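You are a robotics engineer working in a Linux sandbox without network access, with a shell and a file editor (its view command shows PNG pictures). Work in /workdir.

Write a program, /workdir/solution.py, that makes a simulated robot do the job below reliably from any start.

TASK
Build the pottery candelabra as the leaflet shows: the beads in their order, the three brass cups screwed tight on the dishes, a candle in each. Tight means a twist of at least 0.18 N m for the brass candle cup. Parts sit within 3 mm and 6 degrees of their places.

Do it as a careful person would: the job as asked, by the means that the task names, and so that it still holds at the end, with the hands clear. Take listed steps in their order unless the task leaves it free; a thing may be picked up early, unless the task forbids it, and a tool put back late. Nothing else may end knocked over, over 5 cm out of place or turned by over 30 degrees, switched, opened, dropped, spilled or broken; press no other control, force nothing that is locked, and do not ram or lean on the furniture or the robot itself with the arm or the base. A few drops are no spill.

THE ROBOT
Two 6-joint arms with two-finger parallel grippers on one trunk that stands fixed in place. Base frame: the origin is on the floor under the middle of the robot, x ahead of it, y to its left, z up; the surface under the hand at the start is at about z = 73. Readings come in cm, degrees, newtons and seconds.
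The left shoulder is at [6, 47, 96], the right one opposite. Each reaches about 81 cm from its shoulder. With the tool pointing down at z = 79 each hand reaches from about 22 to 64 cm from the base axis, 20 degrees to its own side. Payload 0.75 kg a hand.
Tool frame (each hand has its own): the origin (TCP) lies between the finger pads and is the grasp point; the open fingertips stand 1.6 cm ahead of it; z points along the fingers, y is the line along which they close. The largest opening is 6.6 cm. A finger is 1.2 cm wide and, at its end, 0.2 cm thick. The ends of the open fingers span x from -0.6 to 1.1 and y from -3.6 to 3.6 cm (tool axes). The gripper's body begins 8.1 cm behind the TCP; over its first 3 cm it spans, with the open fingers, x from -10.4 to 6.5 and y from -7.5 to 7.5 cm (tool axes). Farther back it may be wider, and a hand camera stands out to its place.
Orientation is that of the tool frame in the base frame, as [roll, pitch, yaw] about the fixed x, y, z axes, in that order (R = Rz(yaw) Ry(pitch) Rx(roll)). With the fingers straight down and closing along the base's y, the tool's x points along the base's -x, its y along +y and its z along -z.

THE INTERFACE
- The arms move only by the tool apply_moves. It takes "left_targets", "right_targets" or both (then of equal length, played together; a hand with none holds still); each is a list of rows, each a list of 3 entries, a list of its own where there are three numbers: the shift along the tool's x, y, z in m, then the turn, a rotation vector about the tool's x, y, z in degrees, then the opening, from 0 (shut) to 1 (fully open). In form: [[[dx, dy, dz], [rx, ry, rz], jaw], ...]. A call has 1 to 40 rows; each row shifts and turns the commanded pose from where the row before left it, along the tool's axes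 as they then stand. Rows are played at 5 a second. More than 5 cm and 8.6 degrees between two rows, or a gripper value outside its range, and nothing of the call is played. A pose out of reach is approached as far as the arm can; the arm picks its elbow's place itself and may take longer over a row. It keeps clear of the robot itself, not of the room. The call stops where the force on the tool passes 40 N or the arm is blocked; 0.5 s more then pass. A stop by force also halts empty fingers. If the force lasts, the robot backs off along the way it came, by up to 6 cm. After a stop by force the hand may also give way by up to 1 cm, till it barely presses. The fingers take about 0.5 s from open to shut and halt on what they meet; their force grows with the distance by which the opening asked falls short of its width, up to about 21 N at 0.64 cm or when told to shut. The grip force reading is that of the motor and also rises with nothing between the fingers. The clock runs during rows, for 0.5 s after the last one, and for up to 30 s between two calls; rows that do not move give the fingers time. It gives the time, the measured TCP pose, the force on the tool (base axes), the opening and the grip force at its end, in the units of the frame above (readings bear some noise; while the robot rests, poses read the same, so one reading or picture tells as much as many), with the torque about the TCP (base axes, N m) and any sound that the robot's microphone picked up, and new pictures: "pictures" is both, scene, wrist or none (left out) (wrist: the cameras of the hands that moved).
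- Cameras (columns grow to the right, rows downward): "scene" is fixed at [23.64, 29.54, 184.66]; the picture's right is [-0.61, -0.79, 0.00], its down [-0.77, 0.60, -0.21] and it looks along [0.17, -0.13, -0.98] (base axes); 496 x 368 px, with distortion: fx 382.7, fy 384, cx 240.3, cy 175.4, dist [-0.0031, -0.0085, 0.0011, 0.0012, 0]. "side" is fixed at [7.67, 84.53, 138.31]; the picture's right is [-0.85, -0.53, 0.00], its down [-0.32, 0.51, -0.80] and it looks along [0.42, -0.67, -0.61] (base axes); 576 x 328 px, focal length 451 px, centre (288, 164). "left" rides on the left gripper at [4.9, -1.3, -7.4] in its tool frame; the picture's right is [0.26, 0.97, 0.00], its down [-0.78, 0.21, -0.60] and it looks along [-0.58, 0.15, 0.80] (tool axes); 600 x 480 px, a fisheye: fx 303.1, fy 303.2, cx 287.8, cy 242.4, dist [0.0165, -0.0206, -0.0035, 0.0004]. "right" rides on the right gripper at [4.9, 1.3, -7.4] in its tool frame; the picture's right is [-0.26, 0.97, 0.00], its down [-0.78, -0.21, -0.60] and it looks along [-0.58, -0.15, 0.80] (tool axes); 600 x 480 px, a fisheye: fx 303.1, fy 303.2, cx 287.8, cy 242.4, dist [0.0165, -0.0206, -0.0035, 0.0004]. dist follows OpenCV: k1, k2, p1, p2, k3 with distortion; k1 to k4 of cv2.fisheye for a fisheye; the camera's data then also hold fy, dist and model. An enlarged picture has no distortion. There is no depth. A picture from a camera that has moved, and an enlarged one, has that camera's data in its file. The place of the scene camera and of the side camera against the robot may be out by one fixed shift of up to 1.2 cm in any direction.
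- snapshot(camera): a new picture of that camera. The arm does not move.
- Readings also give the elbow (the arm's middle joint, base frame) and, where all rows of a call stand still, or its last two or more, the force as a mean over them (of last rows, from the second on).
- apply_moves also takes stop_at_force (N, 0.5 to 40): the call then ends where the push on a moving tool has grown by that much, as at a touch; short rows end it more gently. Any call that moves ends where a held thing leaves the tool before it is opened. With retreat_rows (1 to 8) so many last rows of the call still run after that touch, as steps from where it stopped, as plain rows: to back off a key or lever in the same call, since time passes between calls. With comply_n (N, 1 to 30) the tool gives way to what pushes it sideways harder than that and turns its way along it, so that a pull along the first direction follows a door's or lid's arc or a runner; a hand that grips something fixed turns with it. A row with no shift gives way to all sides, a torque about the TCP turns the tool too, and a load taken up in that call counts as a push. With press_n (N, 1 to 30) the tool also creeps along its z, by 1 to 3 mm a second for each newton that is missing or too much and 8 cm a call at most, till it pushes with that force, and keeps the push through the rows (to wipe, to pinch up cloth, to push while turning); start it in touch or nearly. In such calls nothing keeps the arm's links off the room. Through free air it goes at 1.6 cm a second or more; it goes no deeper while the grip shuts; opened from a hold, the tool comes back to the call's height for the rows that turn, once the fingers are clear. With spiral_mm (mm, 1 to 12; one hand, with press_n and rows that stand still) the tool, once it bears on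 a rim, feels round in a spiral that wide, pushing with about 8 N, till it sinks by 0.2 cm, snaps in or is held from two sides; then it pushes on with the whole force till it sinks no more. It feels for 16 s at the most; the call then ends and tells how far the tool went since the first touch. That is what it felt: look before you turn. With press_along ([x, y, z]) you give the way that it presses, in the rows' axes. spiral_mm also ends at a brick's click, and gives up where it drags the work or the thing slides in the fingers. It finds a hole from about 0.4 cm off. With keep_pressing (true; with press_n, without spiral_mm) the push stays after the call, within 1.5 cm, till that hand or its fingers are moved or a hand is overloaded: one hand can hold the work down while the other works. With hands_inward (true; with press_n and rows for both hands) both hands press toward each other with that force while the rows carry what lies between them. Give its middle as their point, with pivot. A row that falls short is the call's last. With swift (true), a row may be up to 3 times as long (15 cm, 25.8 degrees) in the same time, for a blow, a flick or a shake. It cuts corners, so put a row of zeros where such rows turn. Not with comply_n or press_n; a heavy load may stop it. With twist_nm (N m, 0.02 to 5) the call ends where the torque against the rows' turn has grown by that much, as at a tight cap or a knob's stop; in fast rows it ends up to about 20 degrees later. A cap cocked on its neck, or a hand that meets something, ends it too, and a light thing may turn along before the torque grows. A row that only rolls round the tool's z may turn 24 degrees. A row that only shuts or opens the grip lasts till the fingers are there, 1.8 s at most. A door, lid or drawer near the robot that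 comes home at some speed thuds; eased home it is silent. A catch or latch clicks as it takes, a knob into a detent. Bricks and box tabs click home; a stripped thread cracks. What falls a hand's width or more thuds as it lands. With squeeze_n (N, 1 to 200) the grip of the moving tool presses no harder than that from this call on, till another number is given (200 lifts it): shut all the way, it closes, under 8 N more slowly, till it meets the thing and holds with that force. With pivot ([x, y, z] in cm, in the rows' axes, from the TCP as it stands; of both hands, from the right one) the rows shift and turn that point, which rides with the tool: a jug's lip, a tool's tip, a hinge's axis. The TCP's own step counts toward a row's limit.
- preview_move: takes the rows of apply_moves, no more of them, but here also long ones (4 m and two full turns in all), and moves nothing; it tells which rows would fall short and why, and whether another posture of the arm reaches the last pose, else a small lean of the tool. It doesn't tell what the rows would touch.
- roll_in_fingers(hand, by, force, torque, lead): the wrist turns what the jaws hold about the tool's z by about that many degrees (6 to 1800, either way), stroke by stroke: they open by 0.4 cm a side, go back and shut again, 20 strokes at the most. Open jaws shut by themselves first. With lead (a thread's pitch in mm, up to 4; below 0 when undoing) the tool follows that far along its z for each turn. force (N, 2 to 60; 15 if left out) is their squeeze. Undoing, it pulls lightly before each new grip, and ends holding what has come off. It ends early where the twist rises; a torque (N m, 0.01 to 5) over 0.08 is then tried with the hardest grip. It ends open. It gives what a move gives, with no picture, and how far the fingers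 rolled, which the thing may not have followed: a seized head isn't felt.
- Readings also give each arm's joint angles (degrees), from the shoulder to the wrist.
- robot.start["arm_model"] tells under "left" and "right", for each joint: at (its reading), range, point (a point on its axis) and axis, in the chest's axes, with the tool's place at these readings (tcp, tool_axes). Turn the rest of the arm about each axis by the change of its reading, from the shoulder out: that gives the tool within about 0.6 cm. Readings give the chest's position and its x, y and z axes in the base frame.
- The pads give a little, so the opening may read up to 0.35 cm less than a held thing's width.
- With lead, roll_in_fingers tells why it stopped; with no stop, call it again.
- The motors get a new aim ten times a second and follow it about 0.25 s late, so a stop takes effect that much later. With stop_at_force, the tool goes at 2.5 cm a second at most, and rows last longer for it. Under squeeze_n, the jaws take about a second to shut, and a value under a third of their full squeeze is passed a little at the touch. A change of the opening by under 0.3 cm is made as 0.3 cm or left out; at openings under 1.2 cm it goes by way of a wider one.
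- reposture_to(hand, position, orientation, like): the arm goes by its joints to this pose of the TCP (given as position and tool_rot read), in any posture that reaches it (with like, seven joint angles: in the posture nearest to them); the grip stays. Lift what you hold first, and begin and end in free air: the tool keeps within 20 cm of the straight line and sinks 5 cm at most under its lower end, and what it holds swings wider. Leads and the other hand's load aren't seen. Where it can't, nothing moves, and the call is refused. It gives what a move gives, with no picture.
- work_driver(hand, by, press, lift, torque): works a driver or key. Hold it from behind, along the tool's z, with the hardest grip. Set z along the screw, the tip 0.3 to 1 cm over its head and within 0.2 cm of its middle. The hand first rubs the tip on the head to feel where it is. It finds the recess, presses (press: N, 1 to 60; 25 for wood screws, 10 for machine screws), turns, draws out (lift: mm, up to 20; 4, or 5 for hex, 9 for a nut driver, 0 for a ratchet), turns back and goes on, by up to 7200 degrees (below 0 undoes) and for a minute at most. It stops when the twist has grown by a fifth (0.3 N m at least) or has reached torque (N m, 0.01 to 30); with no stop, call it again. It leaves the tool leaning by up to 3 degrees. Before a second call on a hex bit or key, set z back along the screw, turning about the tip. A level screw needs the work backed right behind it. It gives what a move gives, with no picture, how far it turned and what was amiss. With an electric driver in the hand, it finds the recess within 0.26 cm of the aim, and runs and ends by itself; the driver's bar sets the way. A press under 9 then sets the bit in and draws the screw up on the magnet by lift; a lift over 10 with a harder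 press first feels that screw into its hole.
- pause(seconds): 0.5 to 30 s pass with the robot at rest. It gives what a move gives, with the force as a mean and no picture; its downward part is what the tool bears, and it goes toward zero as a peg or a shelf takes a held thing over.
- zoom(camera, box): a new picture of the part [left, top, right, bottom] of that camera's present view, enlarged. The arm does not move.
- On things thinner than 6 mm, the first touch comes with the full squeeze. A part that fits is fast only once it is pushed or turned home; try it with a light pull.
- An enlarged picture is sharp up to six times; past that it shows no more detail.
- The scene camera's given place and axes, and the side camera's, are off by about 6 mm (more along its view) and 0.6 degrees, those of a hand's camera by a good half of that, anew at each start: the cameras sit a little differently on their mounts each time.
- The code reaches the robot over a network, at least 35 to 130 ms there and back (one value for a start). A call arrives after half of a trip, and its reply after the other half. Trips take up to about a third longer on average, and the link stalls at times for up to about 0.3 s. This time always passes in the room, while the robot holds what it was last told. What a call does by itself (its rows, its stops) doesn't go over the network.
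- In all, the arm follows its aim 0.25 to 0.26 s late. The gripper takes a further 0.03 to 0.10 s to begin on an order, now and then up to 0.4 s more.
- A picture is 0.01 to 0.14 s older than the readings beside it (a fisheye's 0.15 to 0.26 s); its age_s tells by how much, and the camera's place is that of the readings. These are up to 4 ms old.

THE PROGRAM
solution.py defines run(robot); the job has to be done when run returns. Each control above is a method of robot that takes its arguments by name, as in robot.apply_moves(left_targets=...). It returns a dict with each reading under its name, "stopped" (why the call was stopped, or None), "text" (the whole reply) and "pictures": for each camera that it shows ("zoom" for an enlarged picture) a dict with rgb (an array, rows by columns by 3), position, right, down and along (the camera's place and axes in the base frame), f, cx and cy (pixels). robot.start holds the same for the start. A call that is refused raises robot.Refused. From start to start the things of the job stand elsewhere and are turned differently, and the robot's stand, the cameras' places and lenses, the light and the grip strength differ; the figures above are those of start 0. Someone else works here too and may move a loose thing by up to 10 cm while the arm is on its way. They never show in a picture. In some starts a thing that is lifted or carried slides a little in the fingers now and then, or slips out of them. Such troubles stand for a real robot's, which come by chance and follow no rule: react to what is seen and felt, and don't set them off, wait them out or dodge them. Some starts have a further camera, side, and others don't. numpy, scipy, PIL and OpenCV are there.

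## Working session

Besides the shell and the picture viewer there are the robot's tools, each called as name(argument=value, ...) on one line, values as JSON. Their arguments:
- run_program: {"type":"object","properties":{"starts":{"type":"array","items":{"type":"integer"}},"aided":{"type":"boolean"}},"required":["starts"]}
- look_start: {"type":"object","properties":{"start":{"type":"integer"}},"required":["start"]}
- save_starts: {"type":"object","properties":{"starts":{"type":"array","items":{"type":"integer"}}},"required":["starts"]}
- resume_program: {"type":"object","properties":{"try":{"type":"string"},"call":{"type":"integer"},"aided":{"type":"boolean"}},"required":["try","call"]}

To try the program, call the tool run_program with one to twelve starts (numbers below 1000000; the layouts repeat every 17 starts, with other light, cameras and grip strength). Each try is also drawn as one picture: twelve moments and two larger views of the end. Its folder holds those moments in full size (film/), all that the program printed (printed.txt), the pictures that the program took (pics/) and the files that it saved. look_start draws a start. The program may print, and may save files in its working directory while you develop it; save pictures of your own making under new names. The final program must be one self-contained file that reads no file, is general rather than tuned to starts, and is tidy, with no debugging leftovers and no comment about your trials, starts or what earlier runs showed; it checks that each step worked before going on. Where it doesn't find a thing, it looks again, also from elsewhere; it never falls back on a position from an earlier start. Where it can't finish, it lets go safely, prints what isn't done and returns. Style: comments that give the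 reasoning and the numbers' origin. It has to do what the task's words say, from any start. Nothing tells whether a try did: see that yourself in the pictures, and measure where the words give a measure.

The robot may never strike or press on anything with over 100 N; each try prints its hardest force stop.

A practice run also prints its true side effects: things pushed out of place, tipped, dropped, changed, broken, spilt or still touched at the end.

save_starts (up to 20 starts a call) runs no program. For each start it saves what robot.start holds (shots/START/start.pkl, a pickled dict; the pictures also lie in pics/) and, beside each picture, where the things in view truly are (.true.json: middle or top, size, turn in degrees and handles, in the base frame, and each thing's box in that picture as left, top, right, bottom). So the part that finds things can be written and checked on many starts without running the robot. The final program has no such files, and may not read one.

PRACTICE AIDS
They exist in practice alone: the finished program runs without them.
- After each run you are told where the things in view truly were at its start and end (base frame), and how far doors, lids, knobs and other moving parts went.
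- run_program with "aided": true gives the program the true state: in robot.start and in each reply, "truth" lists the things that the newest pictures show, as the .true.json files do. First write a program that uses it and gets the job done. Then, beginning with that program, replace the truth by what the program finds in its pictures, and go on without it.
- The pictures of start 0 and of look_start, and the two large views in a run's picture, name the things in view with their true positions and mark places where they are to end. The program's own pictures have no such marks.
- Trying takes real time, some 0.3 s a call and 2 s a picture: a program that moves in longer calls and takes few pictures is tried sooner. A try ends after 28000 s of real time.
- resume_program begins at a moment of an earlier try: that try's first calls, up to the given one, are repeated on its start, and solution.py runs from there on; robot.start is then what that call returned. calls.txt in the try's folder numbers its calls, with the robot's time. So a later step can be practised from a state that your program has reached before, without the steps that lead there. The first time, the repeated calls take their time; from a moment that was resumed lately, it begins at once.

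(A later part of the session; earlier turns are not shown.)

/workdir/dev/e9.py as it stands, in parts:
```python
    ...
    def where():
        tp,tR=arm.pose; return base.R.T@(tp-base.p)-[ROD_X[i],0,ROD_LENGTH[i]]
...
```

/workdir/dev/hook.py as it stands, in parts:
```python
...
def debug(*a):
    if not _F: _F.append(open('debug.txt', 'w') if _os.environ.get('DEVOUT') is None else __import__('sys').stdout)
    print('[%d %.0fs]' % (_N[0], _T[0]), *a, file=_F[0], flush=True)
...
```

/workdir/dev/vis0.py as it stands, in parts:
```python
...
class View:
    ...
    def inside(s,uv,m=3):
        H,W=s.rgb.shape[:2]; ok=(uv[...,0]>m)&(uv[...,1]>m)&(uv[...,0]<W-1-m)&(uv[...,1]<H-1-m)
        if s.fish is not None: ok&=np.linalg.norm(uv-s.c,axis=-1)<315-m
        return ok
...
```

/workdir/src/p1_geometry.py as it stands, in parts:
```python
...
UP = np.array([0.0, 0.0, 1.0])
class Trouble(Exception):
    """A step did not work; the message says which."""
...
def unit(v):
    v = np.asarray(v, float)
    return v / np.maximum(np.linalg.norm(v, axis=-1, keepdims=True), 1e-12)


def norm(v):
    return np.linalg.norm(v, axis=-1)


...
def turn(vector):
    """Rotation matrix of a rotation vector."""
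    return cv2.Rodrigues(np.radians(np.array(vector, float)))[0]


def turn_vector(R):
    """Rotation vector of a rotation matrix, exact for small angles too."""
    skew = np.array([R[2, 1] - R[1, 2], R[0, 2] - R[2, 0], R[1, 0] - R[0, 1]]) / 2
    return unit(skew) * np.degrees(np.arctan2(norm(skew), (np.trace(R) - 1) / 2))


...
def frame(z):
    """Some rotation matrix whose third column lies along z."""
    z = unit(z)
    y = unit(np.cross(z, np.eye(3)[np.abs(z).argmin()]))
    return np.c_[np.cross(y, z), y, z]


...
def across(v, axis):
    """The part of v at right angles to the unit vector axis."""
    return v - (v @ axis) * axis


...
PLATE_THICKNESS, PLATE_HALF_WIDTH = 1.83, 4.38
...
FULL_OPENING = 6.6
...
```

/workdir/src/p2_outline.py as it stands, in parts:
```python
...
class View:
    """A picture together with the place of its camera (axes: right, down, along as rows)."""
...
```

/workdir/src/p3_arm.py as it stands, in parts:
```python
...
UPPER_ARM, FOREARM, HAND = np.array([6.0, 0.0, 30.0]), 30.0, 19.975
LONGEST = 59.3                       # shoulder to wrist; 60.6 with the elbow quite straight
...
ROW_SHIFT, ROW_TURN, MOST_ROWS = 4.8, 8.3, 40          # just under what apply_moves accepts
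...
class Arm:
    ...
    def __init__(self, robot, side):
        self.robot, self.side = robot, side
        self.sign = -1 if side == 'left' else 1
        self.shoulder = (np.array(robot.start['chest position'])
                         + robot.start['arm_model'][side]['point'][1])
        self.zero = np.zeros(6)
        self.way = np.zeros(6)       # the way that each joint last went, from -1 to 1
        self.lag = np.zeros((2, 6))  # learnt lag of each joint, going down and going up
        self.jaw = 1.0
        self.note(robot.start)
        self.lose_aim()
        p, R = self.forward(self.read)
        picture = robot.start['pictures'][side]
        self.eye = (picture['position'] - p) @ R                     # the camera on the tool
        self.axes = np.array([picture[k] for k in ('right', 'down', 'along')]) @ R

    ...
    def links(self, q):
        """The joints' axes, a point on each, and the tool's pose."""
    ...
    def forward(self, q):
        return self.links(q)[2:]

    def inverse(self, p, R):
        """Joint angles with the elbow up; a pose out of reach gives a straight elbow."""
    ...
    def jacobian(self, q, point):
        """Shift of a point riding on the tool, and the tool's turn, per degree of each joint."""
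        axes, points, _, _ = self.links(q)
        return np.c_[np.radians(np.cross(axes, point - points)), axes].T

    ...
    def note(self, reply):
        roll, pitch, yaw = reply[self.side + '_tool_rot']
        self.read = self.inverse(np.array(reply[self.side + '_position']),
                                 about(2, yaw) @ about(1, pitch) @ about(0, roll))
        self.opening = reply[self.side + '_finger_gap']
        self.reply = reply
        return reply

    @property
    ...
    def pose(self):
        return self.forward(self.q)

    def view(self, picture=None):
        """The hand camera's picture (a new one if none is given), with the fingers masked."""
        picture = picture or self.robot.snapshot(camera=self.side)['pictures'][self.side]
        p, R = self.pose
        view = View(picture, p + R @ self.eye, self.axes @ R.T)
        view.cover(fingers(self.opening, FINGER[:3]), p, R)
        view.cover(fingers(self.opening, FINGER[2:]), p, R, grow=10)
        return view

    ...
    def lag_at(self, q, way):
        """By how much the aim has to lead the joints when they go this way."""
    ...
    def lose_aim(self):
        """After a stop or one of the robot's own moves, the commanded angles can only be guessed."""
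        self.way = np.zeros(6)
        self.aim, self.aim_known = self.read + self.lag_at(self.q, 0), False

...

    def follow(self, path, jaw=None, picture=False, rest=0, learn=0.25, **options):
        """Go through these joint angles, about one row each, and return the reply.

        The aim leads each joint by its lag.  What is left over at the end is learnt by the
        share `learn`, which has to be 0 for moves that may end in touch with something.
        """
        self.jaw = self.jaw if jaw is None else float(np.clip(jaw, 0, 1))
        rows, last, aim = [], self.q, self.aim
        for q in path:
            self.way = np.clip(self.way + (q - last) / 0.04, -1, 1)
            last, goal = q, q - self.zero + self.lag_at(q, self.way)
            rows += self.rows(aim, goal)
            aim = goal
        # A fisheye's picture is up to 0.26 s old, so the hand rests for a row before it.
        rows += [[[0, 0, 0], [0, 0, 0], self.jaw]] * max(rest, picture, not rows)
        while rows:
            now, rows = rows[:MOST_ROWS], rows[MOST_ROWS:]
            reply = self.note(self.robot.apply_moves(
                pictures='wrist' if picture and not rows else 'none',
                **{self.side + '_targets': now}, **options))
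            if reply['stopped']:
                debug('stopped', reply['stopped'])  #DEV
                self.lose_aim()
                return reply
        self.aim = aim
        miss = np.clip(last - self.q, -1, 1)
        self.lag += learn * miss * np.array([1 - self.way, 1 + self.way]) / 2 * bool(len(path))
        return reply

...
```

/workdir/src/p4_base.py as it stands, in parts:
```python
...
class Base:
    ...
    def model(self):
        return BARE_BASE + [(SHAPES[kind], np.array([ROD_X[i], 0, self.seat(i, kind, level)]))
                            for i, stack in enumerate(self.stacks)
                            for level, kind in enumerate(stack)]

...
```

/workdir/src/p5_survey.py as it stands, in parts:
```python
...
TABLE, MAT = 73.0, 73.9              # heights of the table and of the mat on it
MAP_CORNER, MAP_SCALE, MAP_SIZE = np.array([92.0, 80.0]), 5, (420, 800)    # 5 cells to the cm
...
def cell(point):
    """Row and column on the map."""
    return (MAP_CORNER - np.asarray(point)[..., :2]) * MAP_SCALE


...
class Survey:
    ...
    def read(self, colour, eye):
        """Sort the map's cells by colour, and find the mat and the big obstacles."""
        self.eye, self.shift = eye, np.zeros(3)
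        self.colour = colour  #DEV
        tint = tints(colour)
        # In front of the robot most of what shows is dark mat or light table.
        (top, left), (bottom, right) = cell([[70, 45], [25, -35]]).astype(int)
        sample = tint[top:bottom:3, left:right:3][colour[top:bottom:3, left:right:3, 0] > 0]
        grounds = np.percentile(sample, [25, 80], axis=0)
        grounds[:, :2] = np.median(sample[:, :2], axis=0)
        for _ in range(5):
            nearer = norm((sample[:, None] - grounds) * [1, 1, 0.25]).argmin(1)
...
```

```bash
cd /workdir && python - <<'E'
s=open('src/p3_arm.py').read()
i=s.index("    def follow(self"); 
s=s[:i]+'''    def play(self, rows, picture=False, **options):
        """Send rows to the robot.  A stop that was not asked for is trouble."""
        while rows:
            now, rows = rows[:MOST_ROWS], rows[MOST_ROWS:]
            reply = self.note(self.robot.apply_moves(
                pictures='wrist' if picture and not rows else 'none',
                **{self.side + '_targets': now}, **options))
            if reply['stopped']:
                debug('stopped', reply['stopped'])  #DEV
                self.lose_aim()
                if 'twist_nm' in options and 'torque' in reply['stopped']:
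                    break
                raise Trouble(reply['stopped'].split(';')[0])
        return reply

    def follow(self, path, picture=False, rest=0, learn=0.0):
        """Go through these joint angles, about one row each.

        The aim leads each joint by its lag.  What is left over at the end is learnt by the
        share `learn`, which has to be 0 for moves that may end in touch with something.
        """
        rows, last = [], self.q
        for q in path:
            self.way = np.clip(self.way + (q - last) / 0.04, -1, 1)
            last, goal = q, q - self.zero + self.lag_at(q, self.way)
            rows += self.rows(self.aim, goal)
            self.aim = goal
        # A fisheye's picture is up to 0.26 s old, so the hand rests for two rows before it.
        self.play(rows + [[[0, 0, 0], [0, 0, 0], self.jaw]] * max(rest, 2 * picture), picture)
        self.lag += learn * np.clip(last - self.q, -1, 1) * np.array([1 - self.way, 1 + self.way]) / 2

    def rows(self, start, end):
        """Rows for apply_moves that take the aim from one set of joint angles to another."""
        for count in range(1, 200):
            p, R = self.forward(np.linspace(start, end, count + 1))
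            shifts = [R[i].T @ (p[i + 1] - p[i]) for i in range(count)]
            turns = [turn_vector(R[i].T @ R[i + 1]) for i in range(count)]
            if norm(shifts).max() < ROW_SHIFT and norm(turns).max() < ROW_TURN:
                break
        return [[(s / 100).tolist(), t.tolist(), self.jaw] for s, t in zip(shifts, turns)]

    def line(self, start, end):
        """Joint angles along the straight way between two poses."""
        (p0, R0), (p1, R1) = start, end
        twist = turn_vector(R1 @ R0.T)
        t = np.linspace(0, 1, int(norm(p1 - p0) + norm(twist) / 3) + 2)
        return self.inverse(p0 + (p1 - p0) * t[:, None], np.array([turn(twist * k) @ R0 for k in t]))

    def glide(self, path, pace=4.0, **options):
        """Follow a close-set joint path at `pace` cm a row, easing in and out against swinging."""
        p, R = self.forward(path)
        turns = np.degrees(norm(np.diff(R, axis=0).reshape(-1, 9))) / np.sqrt(2)
        way = np.r_[0, np.cumsum(np.maximum(norm(np.diff(p, axis=0)) / pace, turns / 7.5) + 1e-6)]
        count = int(way[-1]) + 1 + (2 if pace > 1 else 0)
        steps = np.minimum(np.minimum(np.arange(count), np.arange(count)[::-1]) * 0.35 + 0.3, 1)
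        marks = np.cumsum(steps) / steps.sum() * way[-1]
        self.follow(np.array([np.interp(marks, way, joint) for joint in path.T]).T, **options)

    def move(self, p, R=None, pace=2.0, **options):
        """Go straight to a pose; without R the tool keeps its direction."""
        self.glide(self.line(self.pose, (p, self.pose[1] if R is None else R)), pace, **options)

    def settle(self, point, goal, axis, within=0.1):
        """Bring a point given in the tool's frame onto the line through `goal` along `axis`."""
        for attempt in range(5):
            p, R = self.pose
            miss = across(goal - p - R @ point, axis)
            if norm(miss) < within or attempt == 4:
                debug('settle', attempt, '%.2f' % norm(miss))  #DEV
                return
            # Mostly by the joints with little friction: the shoulder overshoots when reversed.
            ease = np.array([0.3, 0.02, 0.1, 0.3, 0.5, 0.1])
            J = frame(axis)[:, :2].T @ self.jacobian(self.q, p + R @ point)[:3] * ease
            step = J.T @ np.linalg.solve(J @ J.T + 0.02 ** 2 * np.eye(2), miss @ frame(axis)[:, :2])
            self.follow([self.q + 0.85 * ease * step])

    def grip(self, opening):
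        """Set the fingers' opening and give them time to get there."""
        self.jaw = min(opening / FULL_OPENING, 1.0)
        self.follow([], rest=3)

    def roll(self, by, pace, **options):
        """Turn the last joint alone, clockwise as the tool looks, at `pace` degrees a row.

        Returns the torque against that turn afterwards, in N m.
        """
        count = int(abs(by) / pace) + 1
        self.aim = self.aim + np.eye(6)[5] * self.sign * by
        self.play([[[0, 0, 0], [0, 0, by / count], self.jaw]] * count, **options)
        return -self.forward(self.read)[1][:, 2] @ self.reply[self.side + '_moment']


'''
s=s.replace('''    def view(self, picture=None):
        """The hand camera's picture (a new one if none is given), with the fingers masked."""
        picture = picture or self.robot.snapshot(camera=self.side)['pictures'][self.side]
        p, R = self.pose
        view = View(picture, p + R @ self.eye, self.axes @ R.T)
''','''    def picture(self):
        """The hand camera's picture that came with the last move, or else a new one."""
        return (self.reply.get('pictures', {}).pop(self.side, None)
                or self.robot.snapshot(camera=self.side)['pictures'][self.side])

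    def view(self, picture=None):
        """What the hand's camera sees, with the fingers masked."""
        p, R = self.pose
        view = View(picture or self.picture(), p + R @ self.eye, self.axes @ R.T)
''')
s=s.replace("        self.jaw = 1.0\n","        self.jaw = 1.0\n        self.held = None             # the Thing in the fingers, its pose in the tool's frame\n")
s=s.replace("        self.reply = reply\n        return reply\n","        self.reply = reply\n        return reply\n")
open('src/p3_arm.py','w').write(s)
s=open('src/p5_survey.py').read()
s=s.replace("        self.eye, self.shift = eye, np.zeros(3)\n","        self.eye = eye\n")
open('src/p5_survey.py','w').write(s)
E
cat > src/p6_room.py <<'E'
# ------------------------------------------------------------------------------ keeping clear

# Balls (x, y, z, radius) that fill a finger, with y counted from half the opening, and the rest
# of the hand: its rail, the camera in use, the second camera on the far side, and the wrist.
FINGER_BALLS = np.array([(x, y, z, r) for *xs, y, z, r in (
    (0.05, 0.55, 0.15, 1.4, 0.27), (-0.2, 0.65, 0.38, 0.6, 0.38), (-0.45, 0.75, 0.66, -0.5, 0.55),
    (-0.7, 0.8, 1.0, -1.7, 0.75), (-0.9, 0.9, 1.3, -3.0, 1.0), (-1.6, 1.6, 1.65, -4.6, 1.3),
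    (-1.7, 1.7, 1.85, -6.2, 1.4)) for x in xs])
HAND_BALLS = np.array([(x, y, -8.7, 1.8) for x in (-1.6, 1.6) for y in (-6.2, -3.1, 0, 3.1, 6.2)]
                      + [(5.2, y, -8.6, 1.8) for y in (-1.3, 1.3)]
                      + [(-5.5, 0, -10.8, 2.2), (-9.8, 0, -11.7, 3.4)]
                      + [(0, 0, z, 3.4) for z in (-13, -16.5, -20)])
NO_WAY = 1000.0                      # the cost of what can't be done


def outside(sideways, upward):
    """Signed distance from a body, given those from its side and from its end."""
    return (np.hypot(np.maximum(sideways, 0), np.maximum(upward, 0))
            + np.minimum(np.maximum(sideways, upward), 0))


def off_plate(points):
    """Level distance from the plate's outline, for points in the base's frame."""
    return outside(np.abs(points[..., 0]) - 12.3, np.abs(points[..., 1]) - PLATE_HALF_WIDTH + 2) - 2


class Room:
    """Everything that stands on the table, for working out how close a hand comes to it."""

    def __init__(self, survey, things, base):
        self.things, self.base = things, base
        self.shift = np.zeros(3)     # where the arms find things, less where the survey saw them

        def distances(region):
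            away, within = (cv2.distanceTransform(part.astype(np.uint8), cv2.DIST_L2, 5)
                            for part in (region == 0, region > 0))
            return np.clip(away - within, -500, 500) / MAP_SCALE
        self.maps = np.dstack([distances(r) for r in (survey.mat, survey.cloth, survey.leaflet)])

    def slide(self, offset):
        """Move all that the survey saw, once a hand has seen how far off it is."""
        self.shift = self.shift + offset * [1, 1, 0]
        for thing in self.things:
            thing.p = thing.p + offset * [1, 1, 0]

    def level_gaps(self, points):
        """Level distances from the mat, the cloth and the leaflet; below 0 inside."""
        cells = np.clip(np.round(cell(points - self.shift)).astype(int), 0, np.array(MAP_SIZE) - 1)
        return np.moveaxis(self.maps[cells[..., 0], cells[..., 1]], -1, 0)

    def floor(self, points):
        return np.where(self.level_gaps(points)[0] < 0, MAT, TABLE)

    def gaps(self, points, radii, without=()):
        """The gaps between balls and each obstacle, along a new last axis."""
        mat, cloth, leaflet = self.level_gaps(points)
        height, base = points[..., 2] - TABLE, self.base
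        gaps = [np.minimum(height, outside(mat, height - (MAT - TABLE))),
                outside(cloth, height - np.clip(4 - cloth, 4, 10)) + 1,   # a soft heap, 10 cm high
                leaflet + 0.2 * np.maximum(height - 2, 0)]                # it leans back
        bodies = [(t.p, t.R[:, 2], t.shape) for t in self.things if t not in without]
        if base not in without:
            local = (points - base.p) @ base.R
            gaps.append(outside(off_plate(local), local[..., 2]))
            bodies += [(base.p + base.R @ offset, base.R[:, 2], shape)
                       for shape, offset in base.model()[1:]]
        low, high = points.reshape(-1, 3).min(0) - 12, points.reshape(-1, 3).max(0) + 12
        for centre, axis, shape in bodies:
            if (low < centre).all() and (centre < high).all():
                relative = points - centre
                along = relative @ axis
                beside = np.sqrt(np.maximum((relative ** 2).sum(-1) - along ** 2, 0))
                gaps.append(outside(beside - shape.radius, np.abs(along) - shape.half))
        return np.stack(gaps, -1) - np.asarray(radii)[..., None]

    def arm_gaps(self, arm, q, opening, without=(), held=None):
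        """The least gap between the arm and each obstacle, for each set of joint angles."""
        _, joints, p, R = arm.links(q)
        finger = FINGER_BALLS + [0, opening / 2, 0, 0]
        balls = [finger, finger * [1, -1, 1, 1], HAND_BALLS]
        if held:
            reach = max(held.shape.half - 0.6 * held.shape.radius, 0)
            balls.append([np.r_[held.p + k * reach * held.R[:, 2], 1.15 * held.shape.radius]
                          for k in (-1, 0, 1)])
        balls = np.vstack(balls)
        forearm = [joints[..., 4, :] * (1 - k) + joints[..., 2, :] * k for k in (0.15, 0.3, 0.5)]
        points = np.concatenate([p[..., None, :] + balls[:, :3] @ np.swapaxes(R, -1, -2),
                                 np.stack(forearm, -2)], -2)
        gaps = self.gaps(points, np.r_[balls[:, 3], [3.3] * 3], without)
        gaps[..., :2 * len(finger), 0] += 0.6              # the fingertips may brush the floor
        return gaps.min(-2)

    def cost(self, arm, p, R, opening, stations, without=()):
        """How awkward it is to work at each of these poses.

        The hand also has to pass `stations`: (cm back along the tool, cm up) from the pose.
        """
        back, up = np.array(stations, float).T[..., None]
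        points = p[..., None, :] - back * R[..., None, :, 2] + up * UP
        axes = np.broadcast_to(R[..., None, :, :], points.shape + (3,))
        spare = arm.spare(points, axes).min(-1)
        able = (spare > 0) & (R[..., 2, 2] < -0.2)
        cost = np.full(spare.shape, NO_WAY)
        if able.any():
            q = arm.inverse(points[able], axes[able])
            gaps = self.arm_gaps(arm, q, opening, without).min(1)
            cost[able] = (np.square(np.maximum(1.5 - gaps, 0)).sum(-1)
                          + 40 * np.maximum(0.2 - gaps, 0).sum(-1)
                          + 0.7 * np.square(np.maximum(2 - spare[able], 0))
                          + np.square(q[:, 0, 3] / 90) + np.square(q[:, 0, 5] / 150)
                          + NO_WAY * (gaps.min(-1) < -0.3))
        return cost

    def route(self, arm, p, R):
        """A joint path to a pose: up, across at the lowest height that is clear, and down."""
        def raised(point, axes, height):
            point = np.r_[point[:2], max(height, point[2])]
            while norm(point - HAND * axes[:, 2] - arm.shoulder) > LONGEST + 0.5:
                point = point + 0.3 * unit((arm.shoulder - point) * [1, 1, 0])
            return point, axes
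        for height in np.arange(min(arm.pose[0][2], p[2]), 108, 2):
            first, last = raised(*arm.pose, height), raised(p, R, height)
            over = np.linspace(arm.inverse(*first), arm.inverse(*last), 40)
            opening = max(arm.opening, arm.jaw * FULL_OPENING)
            if self.arm_gaps(arm, over, opening, held=arm.held).min() > 2.2:
                break
        return np.vstack([arm.line(arm.pose, first), over, arm.line(last, (p, R))])


E
```

```text
(no output)
```

```bash
cd /workdir && ls && ls src dev && wc -l src/* && cat src/p1_geometry.py
```

```text
__pycache__
dev
pics
runs
shots
solution.py
src
start0
v
dev:
cal.pkl
data.py
e1.py
e10.py
e2.py
e3.py
e4.py
e5.py
e6.py
e7.py
e8.py
e9.py
env.py
exp_common.py
hook.py
lagdata.py
lib0.py
mk.sh
mont.py
mosaics.pkl
obs.pkl
refine.py
shapefit.py
t1.py
t10.py
t11.py
t12.py
t13.py
t14.py
t15.py
t16.py
t17.py
t18.py
t19.py
t2.py
t3.py
t4.py
t5.py
t6.py
t7.py
t8.py
t9.py
vis0.py

src:
p1_geometry.py
p2_outline.py
p3_arm.py
p4_base.py
p5_survey.py
p6_room.py
  223 src/p1_geometry.py
  175 src/p2_outline.py
  261 src/p3_arm.py
   74 src/p4_base.py
  213 src/p5_survey.py
  129 src/p6_room.py
 1075 total
"""Build the pottery candelabra: thread the beads and dishes, screw on the cups, set the candles.

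Lengths are in cm and angles in degrees.  A pose is a pair (position, rotation matrix).
"""
import cv2
import numpy as np

UP = np.array([0.0, 0.0, 1.0])


class Trouble(Exception):
    """A step did not work; the message says which."""


# ------------------------------------------------------------------------------------ geometry

def unit(v):
    v = np.asarray(v, float)
    return v / np.maximum(np.linalg.norm(v, axis=-1, keepdims=True), 1e-12)


def norm(v):
    return np.linalg.norm(v, axis=-1)


def angle(a, b):
    return np.degrees(np.arccos(np.clip((unit(a) * unit(b)).sum(-1), -1, 1)))


def turn(vector):
    """Rotation matrix of a rotation vector."""
    return cv2.Rodrigues(np.radians(np.array(vector, float)))[0]


def turn_vector(R):
    """Rotation vector of a rotation matrix, exact for small angles too."""
    skew = np.array([R[2, 1] - R[1, 2], R[0, 2] - R[2, 0], R[1, 0] - R[0, 1]]) / 2
    return unit(skew) * np.degrees(np.arctan2(norm(skew), (np.trace(R) - 1) / 2))


def about(axis, degrees):
    """Rotation matrices about the x (0), y (1) or z (2) axis, for one angle or many."""
    a = np.radians(degrees)
    i, j = (axis + 1) % 3, (axis + 2) % 3
    R = np.zeros(np.shape(a) + (3, 3))
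    R[..., axis, axis] = 1
    R[..., i, i] = R[..., j, j] = np.cos(a)
    R[..., j, i], R[..., i, j] = np.sin(a), -np.sin(a)
    return R


def frame(z):
    """Some rotation matrix whose third column lies along z."""
    z = unit(z)
    y = unit(np.cross(z, np.eye(3)[np.abs(z).argmin()]))
    return np.c_[np.cross(y, z), y, z]


def swing(a, b):
    """The shortest rotation that takes direction a to direction b."""
    return turn(unit(np.cross(a, b)) * angle(a, b))


def across(v, axis):
    """The part of v at right angles to the unit vector axis."""
    return v - (v @ axis) * axis


# -------------------------------------------------------------------------------------- shapes

CIRCLE = about(2, np.arange(64) * 360 / 64)[:, :, 0]


def silhouette(cloud, eye, axis=None):
    """The points of a convex cloud that form its outline as seen from eye."""
    X = (cloud - eye) @ frame(cloud.mean(0) - eye if axis is None else axis)
    flat = (1000 * X[:, :2] / np.maximum(X[:, 2:], 0.05)).astype(np.float32)
    return cloud[cv2.convexHull(flat, returnPoints=False)[:, 0]]


def resample(loop, step):
    """Evenly spaced points on a closed loop, and the loop's direction at each."""
    closed = np.vstack([loop, loop[:1]])
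    way = np.r_[0, np.cumsum(norm(np.diff(closed, axis=0)))]
    s = np.arange(step / 2, way[-1], step)

    def at(t):
        return np.stack([np.interp(t % way[-1], way, closed[:, k]) for k in range(3)], -1)
    return at(s), unit(at(s + 0.3 * step) - at(s - 0.3 * step))


class Convex:
    """A convex body, given by its corners, of which only the silhouette is used."""

    def __init__(self, cloud, axis=None):
        self.cloud, self.axis = np.array(cloud, float), axis

    def loops(self, eye):
        return [silhouette(self.cloud, eye, self.axis)]

    def hides(self, points, eye):
        return np.zeros(len(points), bool)


class Turned:
    """A body of revolution about z: its outer profile upward and its inner one downward, as
    (radius, z), and the sharp rings that show as edges in a picture."""

    def __init__(self, outer, inner, rings):
        outer = np.array(outer, float)
        self.radius, self.half = outer[:, 0].max(), np.abs(outer[:, 1]).max()
        self.outer = outer
        self.cloud = np.vstack([CIRCLE * r + UP * z for r, z in outer])
        self.rings = [CIRCLE * r + UP * z for r, z in rings]
        # The cross-section as a picture of 0.01 cm cells, to look up what is solid.
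        self.section = np.zeros((int(self.half * 200) + 3, int(self.radius * 100) + 3), np.uint8)
        polygon = (np.vstack([outer, inner]) + [0, self.half + 0.01]) * 100
        cv2.fillPoly(self.section, [np.round(polygon).astype(np.int32)], 1)

    def loops(self, eye):
        return [silhouette(self.cloud, eye)] + self.rings

    def hides(self, points, eye):
        """Which points have this body between them and the eye."""
        d = unit(eye - points)
        a = np.maximum((d[:, :2] ** 2).sum(1), 1e-9)
        nearest = -(points[:, :2] * d[:, :2]).sum(1) / a
        chord = nearest ** 2 - ((points[:, :2] ** 2).sum(1) - self.radius ** 2) / a
        root = np.sqrt(np.maximum(chord, 0))
        ends = (np.array([[-self.half], [self.half]]) - points[:, 2]) / (d[:, 2] + 1e-9)
        first = np.maximum(np.maximum(nearest - root, ends.min(0)), 0.06)
        last = np.minimum(np.minimum(nearest + root, ends.max(0)), norm(eye - points))
        k = np.flatnonzero((chord > 0) & (last > first))
        t = first[k, None] + (last - first)[k, None] * np.linspace(0.02, 0.98, 20)
        X = points[k, None] + d[k, None] * t[..., None]
        row = ((X[..., 2] + self.half) * 100 + 1.5).astype(int)
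        column = (norm(X[..., :2]) * 100 + 0.5).astype(int)
        hidden = np.zeros(len(points), bool)
        hidden[k] = self.section[np.clip(row, 0, self.section.shape[0] - 1),
                                 np.minimum(column, self.section.shape[1] - 1)].any(1)
        return hidden


# The sizes below were measured on enlarged pictures of the parts.  z is from a part's middle.
BORE, CHAMFER, ROD_RADIUS = 0.47, 0.125, 0.39


def bead(radii, heights, rings=()):
    """A bead from the upper half of its profile; the lower half mirrors it."""
    upper = list(zip(radii, heights))
    top = heights[-1]
    mouth = [(BORE + CHAMFER, top), (BORE, top - CHAMFER)]
    rings = mouth + list(rings)

    def mirrored(profile):
        return [(r, -z) for r, z in profile[::-1]]
    return Turned(mirrored(upper) + upper, mouth + mirrored(mouth), rings + mirrored(rings))


QUARTER = np.linspace(0, 1, 7)
SHAPES = {
    'diamond': bead([2.1, 1.2], [0.4, 1.2], [(2.1, 0.4), (1.2, 1.2)]),
    'ball': bead(np.sqrt(1.9 ** 2 - (1.9 ** 2 - 1.1 ** 2) * QUARTER ** 2), 1.6 * QUARTER),
    'barrel': bead(1.65 - 0.47 * QUARTER ** 2, 2.5 * QUARTER, [(1.18, 2.5)]),
    'disc': bead(2.17 + 0.33 * np.cos(QUARTER * np.pi / 2),
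                 0.37 + 0.33 * np.sin(QUARTER * np.pi / 2)),
    'dish': Turned([(2.3, -0.65), (2.79, -0.29), (2.9, 0.58), (2.83, 0.65)],
                   [(2.68, 0.65), (2.6, 0.61), (2.1, -0.15), (BORE, -0.15), (BORE, -0.52),
                    (BORE + CHAMFER, -0.65)],
                   [(2.6, 0.61), (2.1, -0.15), (BORE, -0.15), (BORE, -0.52), (2.3, -0.65),
                    (BORE + CHAMFER, -0.65)]),
    'cup': Turned([(1.08, -1.48), (1.36, -1.2), (1.36, 1.48)],
                  [(1.16, 1.48), (1.04, 1.1), (1.04, -0.4), (0.4, -0.4), (0.4, -1.48)],
                  [(1.36, 1.48), (1.16, 1.48), (1.04, 1.1), (1.08, -1.48), (0.4, -1.48)]),
    'candle': Turned([(0.95, -3.4), (1.0, -3.3), (1.0, 2.65), (0.3, 3.0)],
                     [(0, 3.0), (0, -3.4)], [(1.0, 2.65)]),
}

# How much higher the next part's foot sits than this one's: cups and candles sit in a hollow.
RISE = {kind: 2 * shape.half for kind, shape in SHAPES.items()} | {'dish': 0.5, 'cup': 1.08}

# The base's own frame: the origin is at the middle rod's foot and x points to the round end.
PLATE_THICKNESS, PLATE_HALF_WIDTH = 1.83, 4.38
ROD_X = (-10.0, 0.0, 10.0)
ROD_LENGTH = (8.35, 10.95, 8.35)


def plate():
    """The base's plate: one end is a half circle, the other has rounded corners."""
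    w, corner = PLATE_HALF_WIDTH, 2.15
    arcs = ((14.29 - w, 0, w, -90, 90, 13), (corner - 14.18, w - corner, corner, 90, 180, 7),
            (corner - 14.18, corner - w, corner, 180, 270, 7))
    edge = ((0.3, 0), (0.09, -0.09), (0, -0.3), (0, 0.25 - PLATE_THICKNESS),
            (0.25, -PLATE_THICKNESS))
    return Convex(np.vstack([about(2, np.linspace(a0, a1, n))[:, :, 0] * (r - inset) + [x, y, z]
                             for inset, z in edge for x, y, r, a0, a1, n in arcs]), -UP)


def rod(length):
    h, tip = length / 2, ROD_RADIUS - 0.09
    return Turned([(ROD_RADIUS, -h), (ROD_RADIUS, h - 0.09), (tip, h)], [(0, h), (0, -h)],
                  [(tip, h)])


def alone(shape):
    """A model is a list of (shape, offset) that move as one."""
    return [(shape, np.zeros(3))]


BARE_BASE = alone(plate()) + [(rod(h), np.array([x, 0, h / 2])) for x, h in zip(ROD_X, ROD_LENGTH)]

# Sections of a finger in the tool's frame: z, least and greatest x, and least and greatest y
# counted from half the opening.  They were measured in the hand cameras' pictures.
FINGER = ((1.66, -0.2, 0.79, 0.0, 0.19), (-2.96, -1.8, 1.73, 0.43, 2.19),
          (-4.3, -2.7, 2.9, 0.5, 2.8), (-7.0, -3.0, 3.0, 0.7, 3.0))
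FULL_OPENING = 6.6


def fingers(opening, sections=FINGER):
    return [(Convex([(x, side * (opening / 2 + y), z) for z, x0, x1, y0, y1 in sections
                     for x in (x0, x1) for y in (y0, y1)]), np.zeros(3)) for side in (1, -1)]
```

```bash
cd /workdir && cat src/p2_outline.py
```

```text
# ---------------------------------------------------------------- fitting outlines to pictures

class View:
    """A picture together with the place of its camera (axes: right, down, along as rows)."""

    def __init__(self, picture, eye, axes):
        self.rgb, self.eye, self.axes = picture['rgb'], eye, axes
        self.focal = np.array([picture['f'], picture.get('fy', picture['f'])])
        self.centre = np.array([picture['cx'], picture['cy']]) - 0.5   # to pixel indices
        self.fisheye = picture['dist'] if picture.get('model') == 'fisheye' else None
        self.smooth = cv2.GaussianBlur(self.rgb.astype(np.float32), (0, 0), 0.7)
        self.mask = np.zeros(self.rgb.shape[:2], np.uint8)             # 1 where nothing counts
        if self.fisheye is not None:
            self.mask += 1
            cv2.circle(self.mask, tuple(int(c) for c in self.centre), 310, 0, -1)  # lit circle
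        self.gradients = None

    def project(self, points):
        X = (points - self.eye) @ self.axes.T
        if self.fisheye is None:
            return self.centre + self.focal * X[..., :2] / np.maximum(X[..., 2:], 1e-3)
        r = np.maximum(norm(X[..., :2]), 1e-9)[..., None]
        theta = np.arctan2(r, X[..., 2:])
        bend = np.polyval(np.r_[self.fisheye[::-1], 1], np.minimum(theta, 1.3) ** 2)
        return self.centre + self.focal * X[..., :2] / r * theta * bend

    def shows(self, pixels):
        height, width = self.mask.shape
        u, v = pixels[..., 0].astype(int), pixels[..., 1].astype(int)
        inside = (u > 2) & (v > 2) & (u < width - 3) & (v < height - 3)
        return inside & (self.mask[np.clip(v, 0, height - 1), np.clip(u, 0, width - 1)] == 0)

    def region(self, model, p, R, grow=0):
        """The pixels that a model covers, as a picture of 0 and 1."""
        covered = np.zeros_like(self.mask)
        for shape, offset in model:
            loop = silhouette((shape.cloud + offset) @ R.T + p, self.eye)
            pixels = np.clip(self.project(resample(loop, 0.2)[0]), -3000, 3000)
            cv2.fillPoly(covered, [np.round(pixels).astype(np.int32)], 1)
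        disc = cv2.getStructuringElement(cv2.MORPH_ELLIPSE, (2 * abs(grow) + 1,) * 2)
        return (cv2.dilate if grow > 0 else cv2.erode)(covered, disc)

    def cover(self, model, p, R, grow=4):
        """Leave out what lies behind this model."""
        self.mask |= self.region(model, p, R, grow)


def contour(model, eye, step):
    """Visible points on a model's edges, their directions, and the index of each one's shape."""
    points, tangents, owners = [], [], []
    for i, (shape, offset) in enumerate(model):
        for j, loop in enumerate(shape.loops(eye - offset)):
            P, T = resample(loop, step)
            seen = ~shape.hides(P, eye - offset) if j else np.ones(len(P), bool)
            points.append(P[seen] + offset)
            tangents.append(T[seen])
            owners.append(np.full(seen.sum(), i))
    P, T, owner = np.vstack(points), np.vstack(tangents), np.concatenate(owners)
    seen = np.ones(len(P), bool)
    if len(model) > 1:
        for i, (shape, offset) in enumerate(model):
            seen &= ~(shape.hides(P - offset, eye - offset) & (owner != i))
    return P[seen], T[seen], owner[seen]


def nearest_edges(view, pixels, normals, reach):
    """Along each normal, the signed way to the best edge nearby and its strength (0 to 1)."""
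    half = int(np.ceil(2.5 * reach)) + 2
    way = np.arange(-half, half + 1.0)
    beside = (normals[:, ::-1] * [1, -1])[:, None, None] * np.array([-1.5, 0, 1.5])[:, None]
    grid = pixels[:, None, None] + normals[:, None, None] * way[:, None, None] + beside
    grid = grid.astype(np.float32).reshape(len(pixels), -1, 2)
    colour = cv2.remap(view.smooth, grid[..., 0], grid[..., 1], cv2.INTER_LINEAR,
                       borderMode=cv2.BORDER_REPLICATE).reshape(len(pixels), -1, 3, 3).mean(2)
    # Contrast relative to the local colour, so that light and shade count alike.
    slope = norm((colour[:, 2:] - colour[:, :-2]) / (colour.mean(1, keepdims=True) + 25))
    before, here, after = slope[:, :-2], slope[:, 1:-1], slope[:, 2:]
    peak = (here >= before) & (here > after)
    shift = way[2:-2] + peak * 0.5 * (before - after) / np.minimum(before - 2 * here + after, -1e-9)
    strength = peak * here ** 2 / (here ** 2 + 0.07 ** 2)     # grain gives well under 0.07
    best = (strength * (1 + here) * np.exp(-0.5 * (shift / reach) ** 2)).argmax(1)
    rows = np.arange(len(pixels))
    return shift[rows, best], strength[rows, best]


def belief(shift, tilt, R=np.eye(3)):
    """Inverse covariance of a pose from its spreads along and about the axes of R."""
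    spreads = np.r_[np.ones(3) * shift, np.ones(3) * tilt]
    axes = np.kron(np.eye(2), R)
    return axes @ np.diag(1 / spreads ** 2) @ axes.T


class Fit:
    """The pose at which a model's edges lie on those of a picture.

    It starts at `start`, looks for edges within ever fewer pixels (`reaches`), and is held
    to the pose `expected` by the inverse covariance `weight`.  score is the share of the
    model's visible edge that was found, and info the inverse covariance that the picture gave.
    """

    def __init__(self, view, model, start, weight, reaches=(8, 5, 3, 2, 1.5), expected=None,
                 step=0.2):
        (p, R), (p0, R0) = start, expected or start
        self.p, self.R, self.score, self.length = p, R, 0.0, 0.0
        for reach in reaches:
            P, T, owner = contour(model, (view.eye - p) @ R, step)
            X = P @ R.T + p
            pixels = view.project(X)
            seen = view.shows(pixels)
            if seen.sum() < 8:
                return
            X, T, pixels, owner = X[seen], T[seen] @ R.T, pixels[seen], owner[seen]
            motion = (view.project(X[:, None] + 0.01 * np.eye(3)) - pixels[:, None]) / 0.01
            normals = unit((T[:, None] @ motion)[:, 0])[:, ::-1] * [1, -1]
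            misses, strength = nearest_edges(view, pixels, normals, reach)
            pull = (motion @ normals[..., None])[..., 0]
            J = np.c_[pull, np.radians(np.cross(X - p, pull))]
            back, change = np.r_[p0 - p, turn_vector(R0 @ R.T)], np.zeros(6)
            # An edge errs alike over some 2 cm of its length, by about a third of the reach.
            worth = step / 2 / (reach / 3) ** 2
            for scale in reach * np.array([1, 0.6, 0.4]):     # stray edges count less and less
                trust = strength / (1 + ((misses - J @ change) / scale) ** 2) ** 2 * worth
                self.info = (J.T * trust) @ J
                change = np.linalg.solve(self.info + weight, (J.T * trust) @ misses + weight @ back)
            p, R = p + change[:3], turn(change[3:]) @ R
        self.found = strength * np.exp(-0.5 * (misses - J @ change) ** 2)
        self.p, self.R, self.owner = p, R, owner
        self.score, self.length = self.found.mean(), len(owner) * step
        self.pixels = pixels  #DEV


def search(view, model, p, R, radius, count=2, step=0.25):
    """The best few places for a model within `radius` pixels of p, at the same distance."""
    pad = 2 * 200
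    if view.gradients is None:
        # For each of eight directions, how much of an edge there is at each pixel.
        image = cv2.GaussianBlur(view.smooth, (0, 0), 1.2)
        level = 4 * (cv2.GaussianBlur(view.smooth, (0, 0), 5) + 25)
        gx, gy = (cv2.Sobel(image, cv2.CV_32F, i, 1 - i) / level for i in (1, 0))
        slopes = [norm(gx * np.float32(np.cos(a)) + gy * np.float32(np.sin(a)))
                  for a in np.arange(8) * np.pi / 8]
        view.gradients = []
        for k in range(8):
            edge = np.maximum(slopes[k] - slopes[k - 4], 0)
            edge = cv2.dilate(edge / (edge + 0.08), np.ones((3, 3)))
            edge = np.where(view.mask, np.float32(0.15), cv2.GaussianBlur(edge, (0, 0), 1.5))
            view.gradients.append(np.pad(edge, pad, constant_values=0.15))
    radius = 2 * min(int(radius) // 2, 100)
    P, T, _ = contour(model, (view.eye - p) @ R, step)
    X = P @ R.T + p
    pixels = view.project(X)
    run = view.project(X + T @ R.T * 0.01) - pixels
    bins = np.round(np.arctan2(run[:, 1], run[:, 0]) * 8 / np.pi + 4).astype(int) % 8
    near = ((pixels > -190) & (pixels < np.array(view.mask.shape[::-1]) + 190)).all(1)
    votes = np.zeros((radius + 1, radius + 1))
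    for (u, v), k in zip(np.round(pixels[near]).astype(int) + pad, bins[near]):
        votes += view.gradients[k][v - radius:v + radius + 1:2, u - radius:u + radius + 1:2]
    places = []
    for _ in range(count):
        v, u = np.unravel_index(votes.argmax(), votes.shape)
        votes[max(0, v - 5):v + 6, max(0, u - 5):u + 6] = 0
        goal, place = view.project(p) + 2 * np.array([u, v]) - radius, p
        for _ in range(4):
            sideways = frame(place - view.eye)[:, :2].T
            motion = (view.project(place + 0.01 * sideways) - view.project(place)) / 0.01
            place = place + np.linalg.solve(motion.T, goal - view.project(place)) @ sideways
            place = view.eye + unit(place - view.eye) * norm(p - view.eye)
        places.append(place)
    return places


def best(fits):
    return max(fits, key=lambda fit: fit.score)
```

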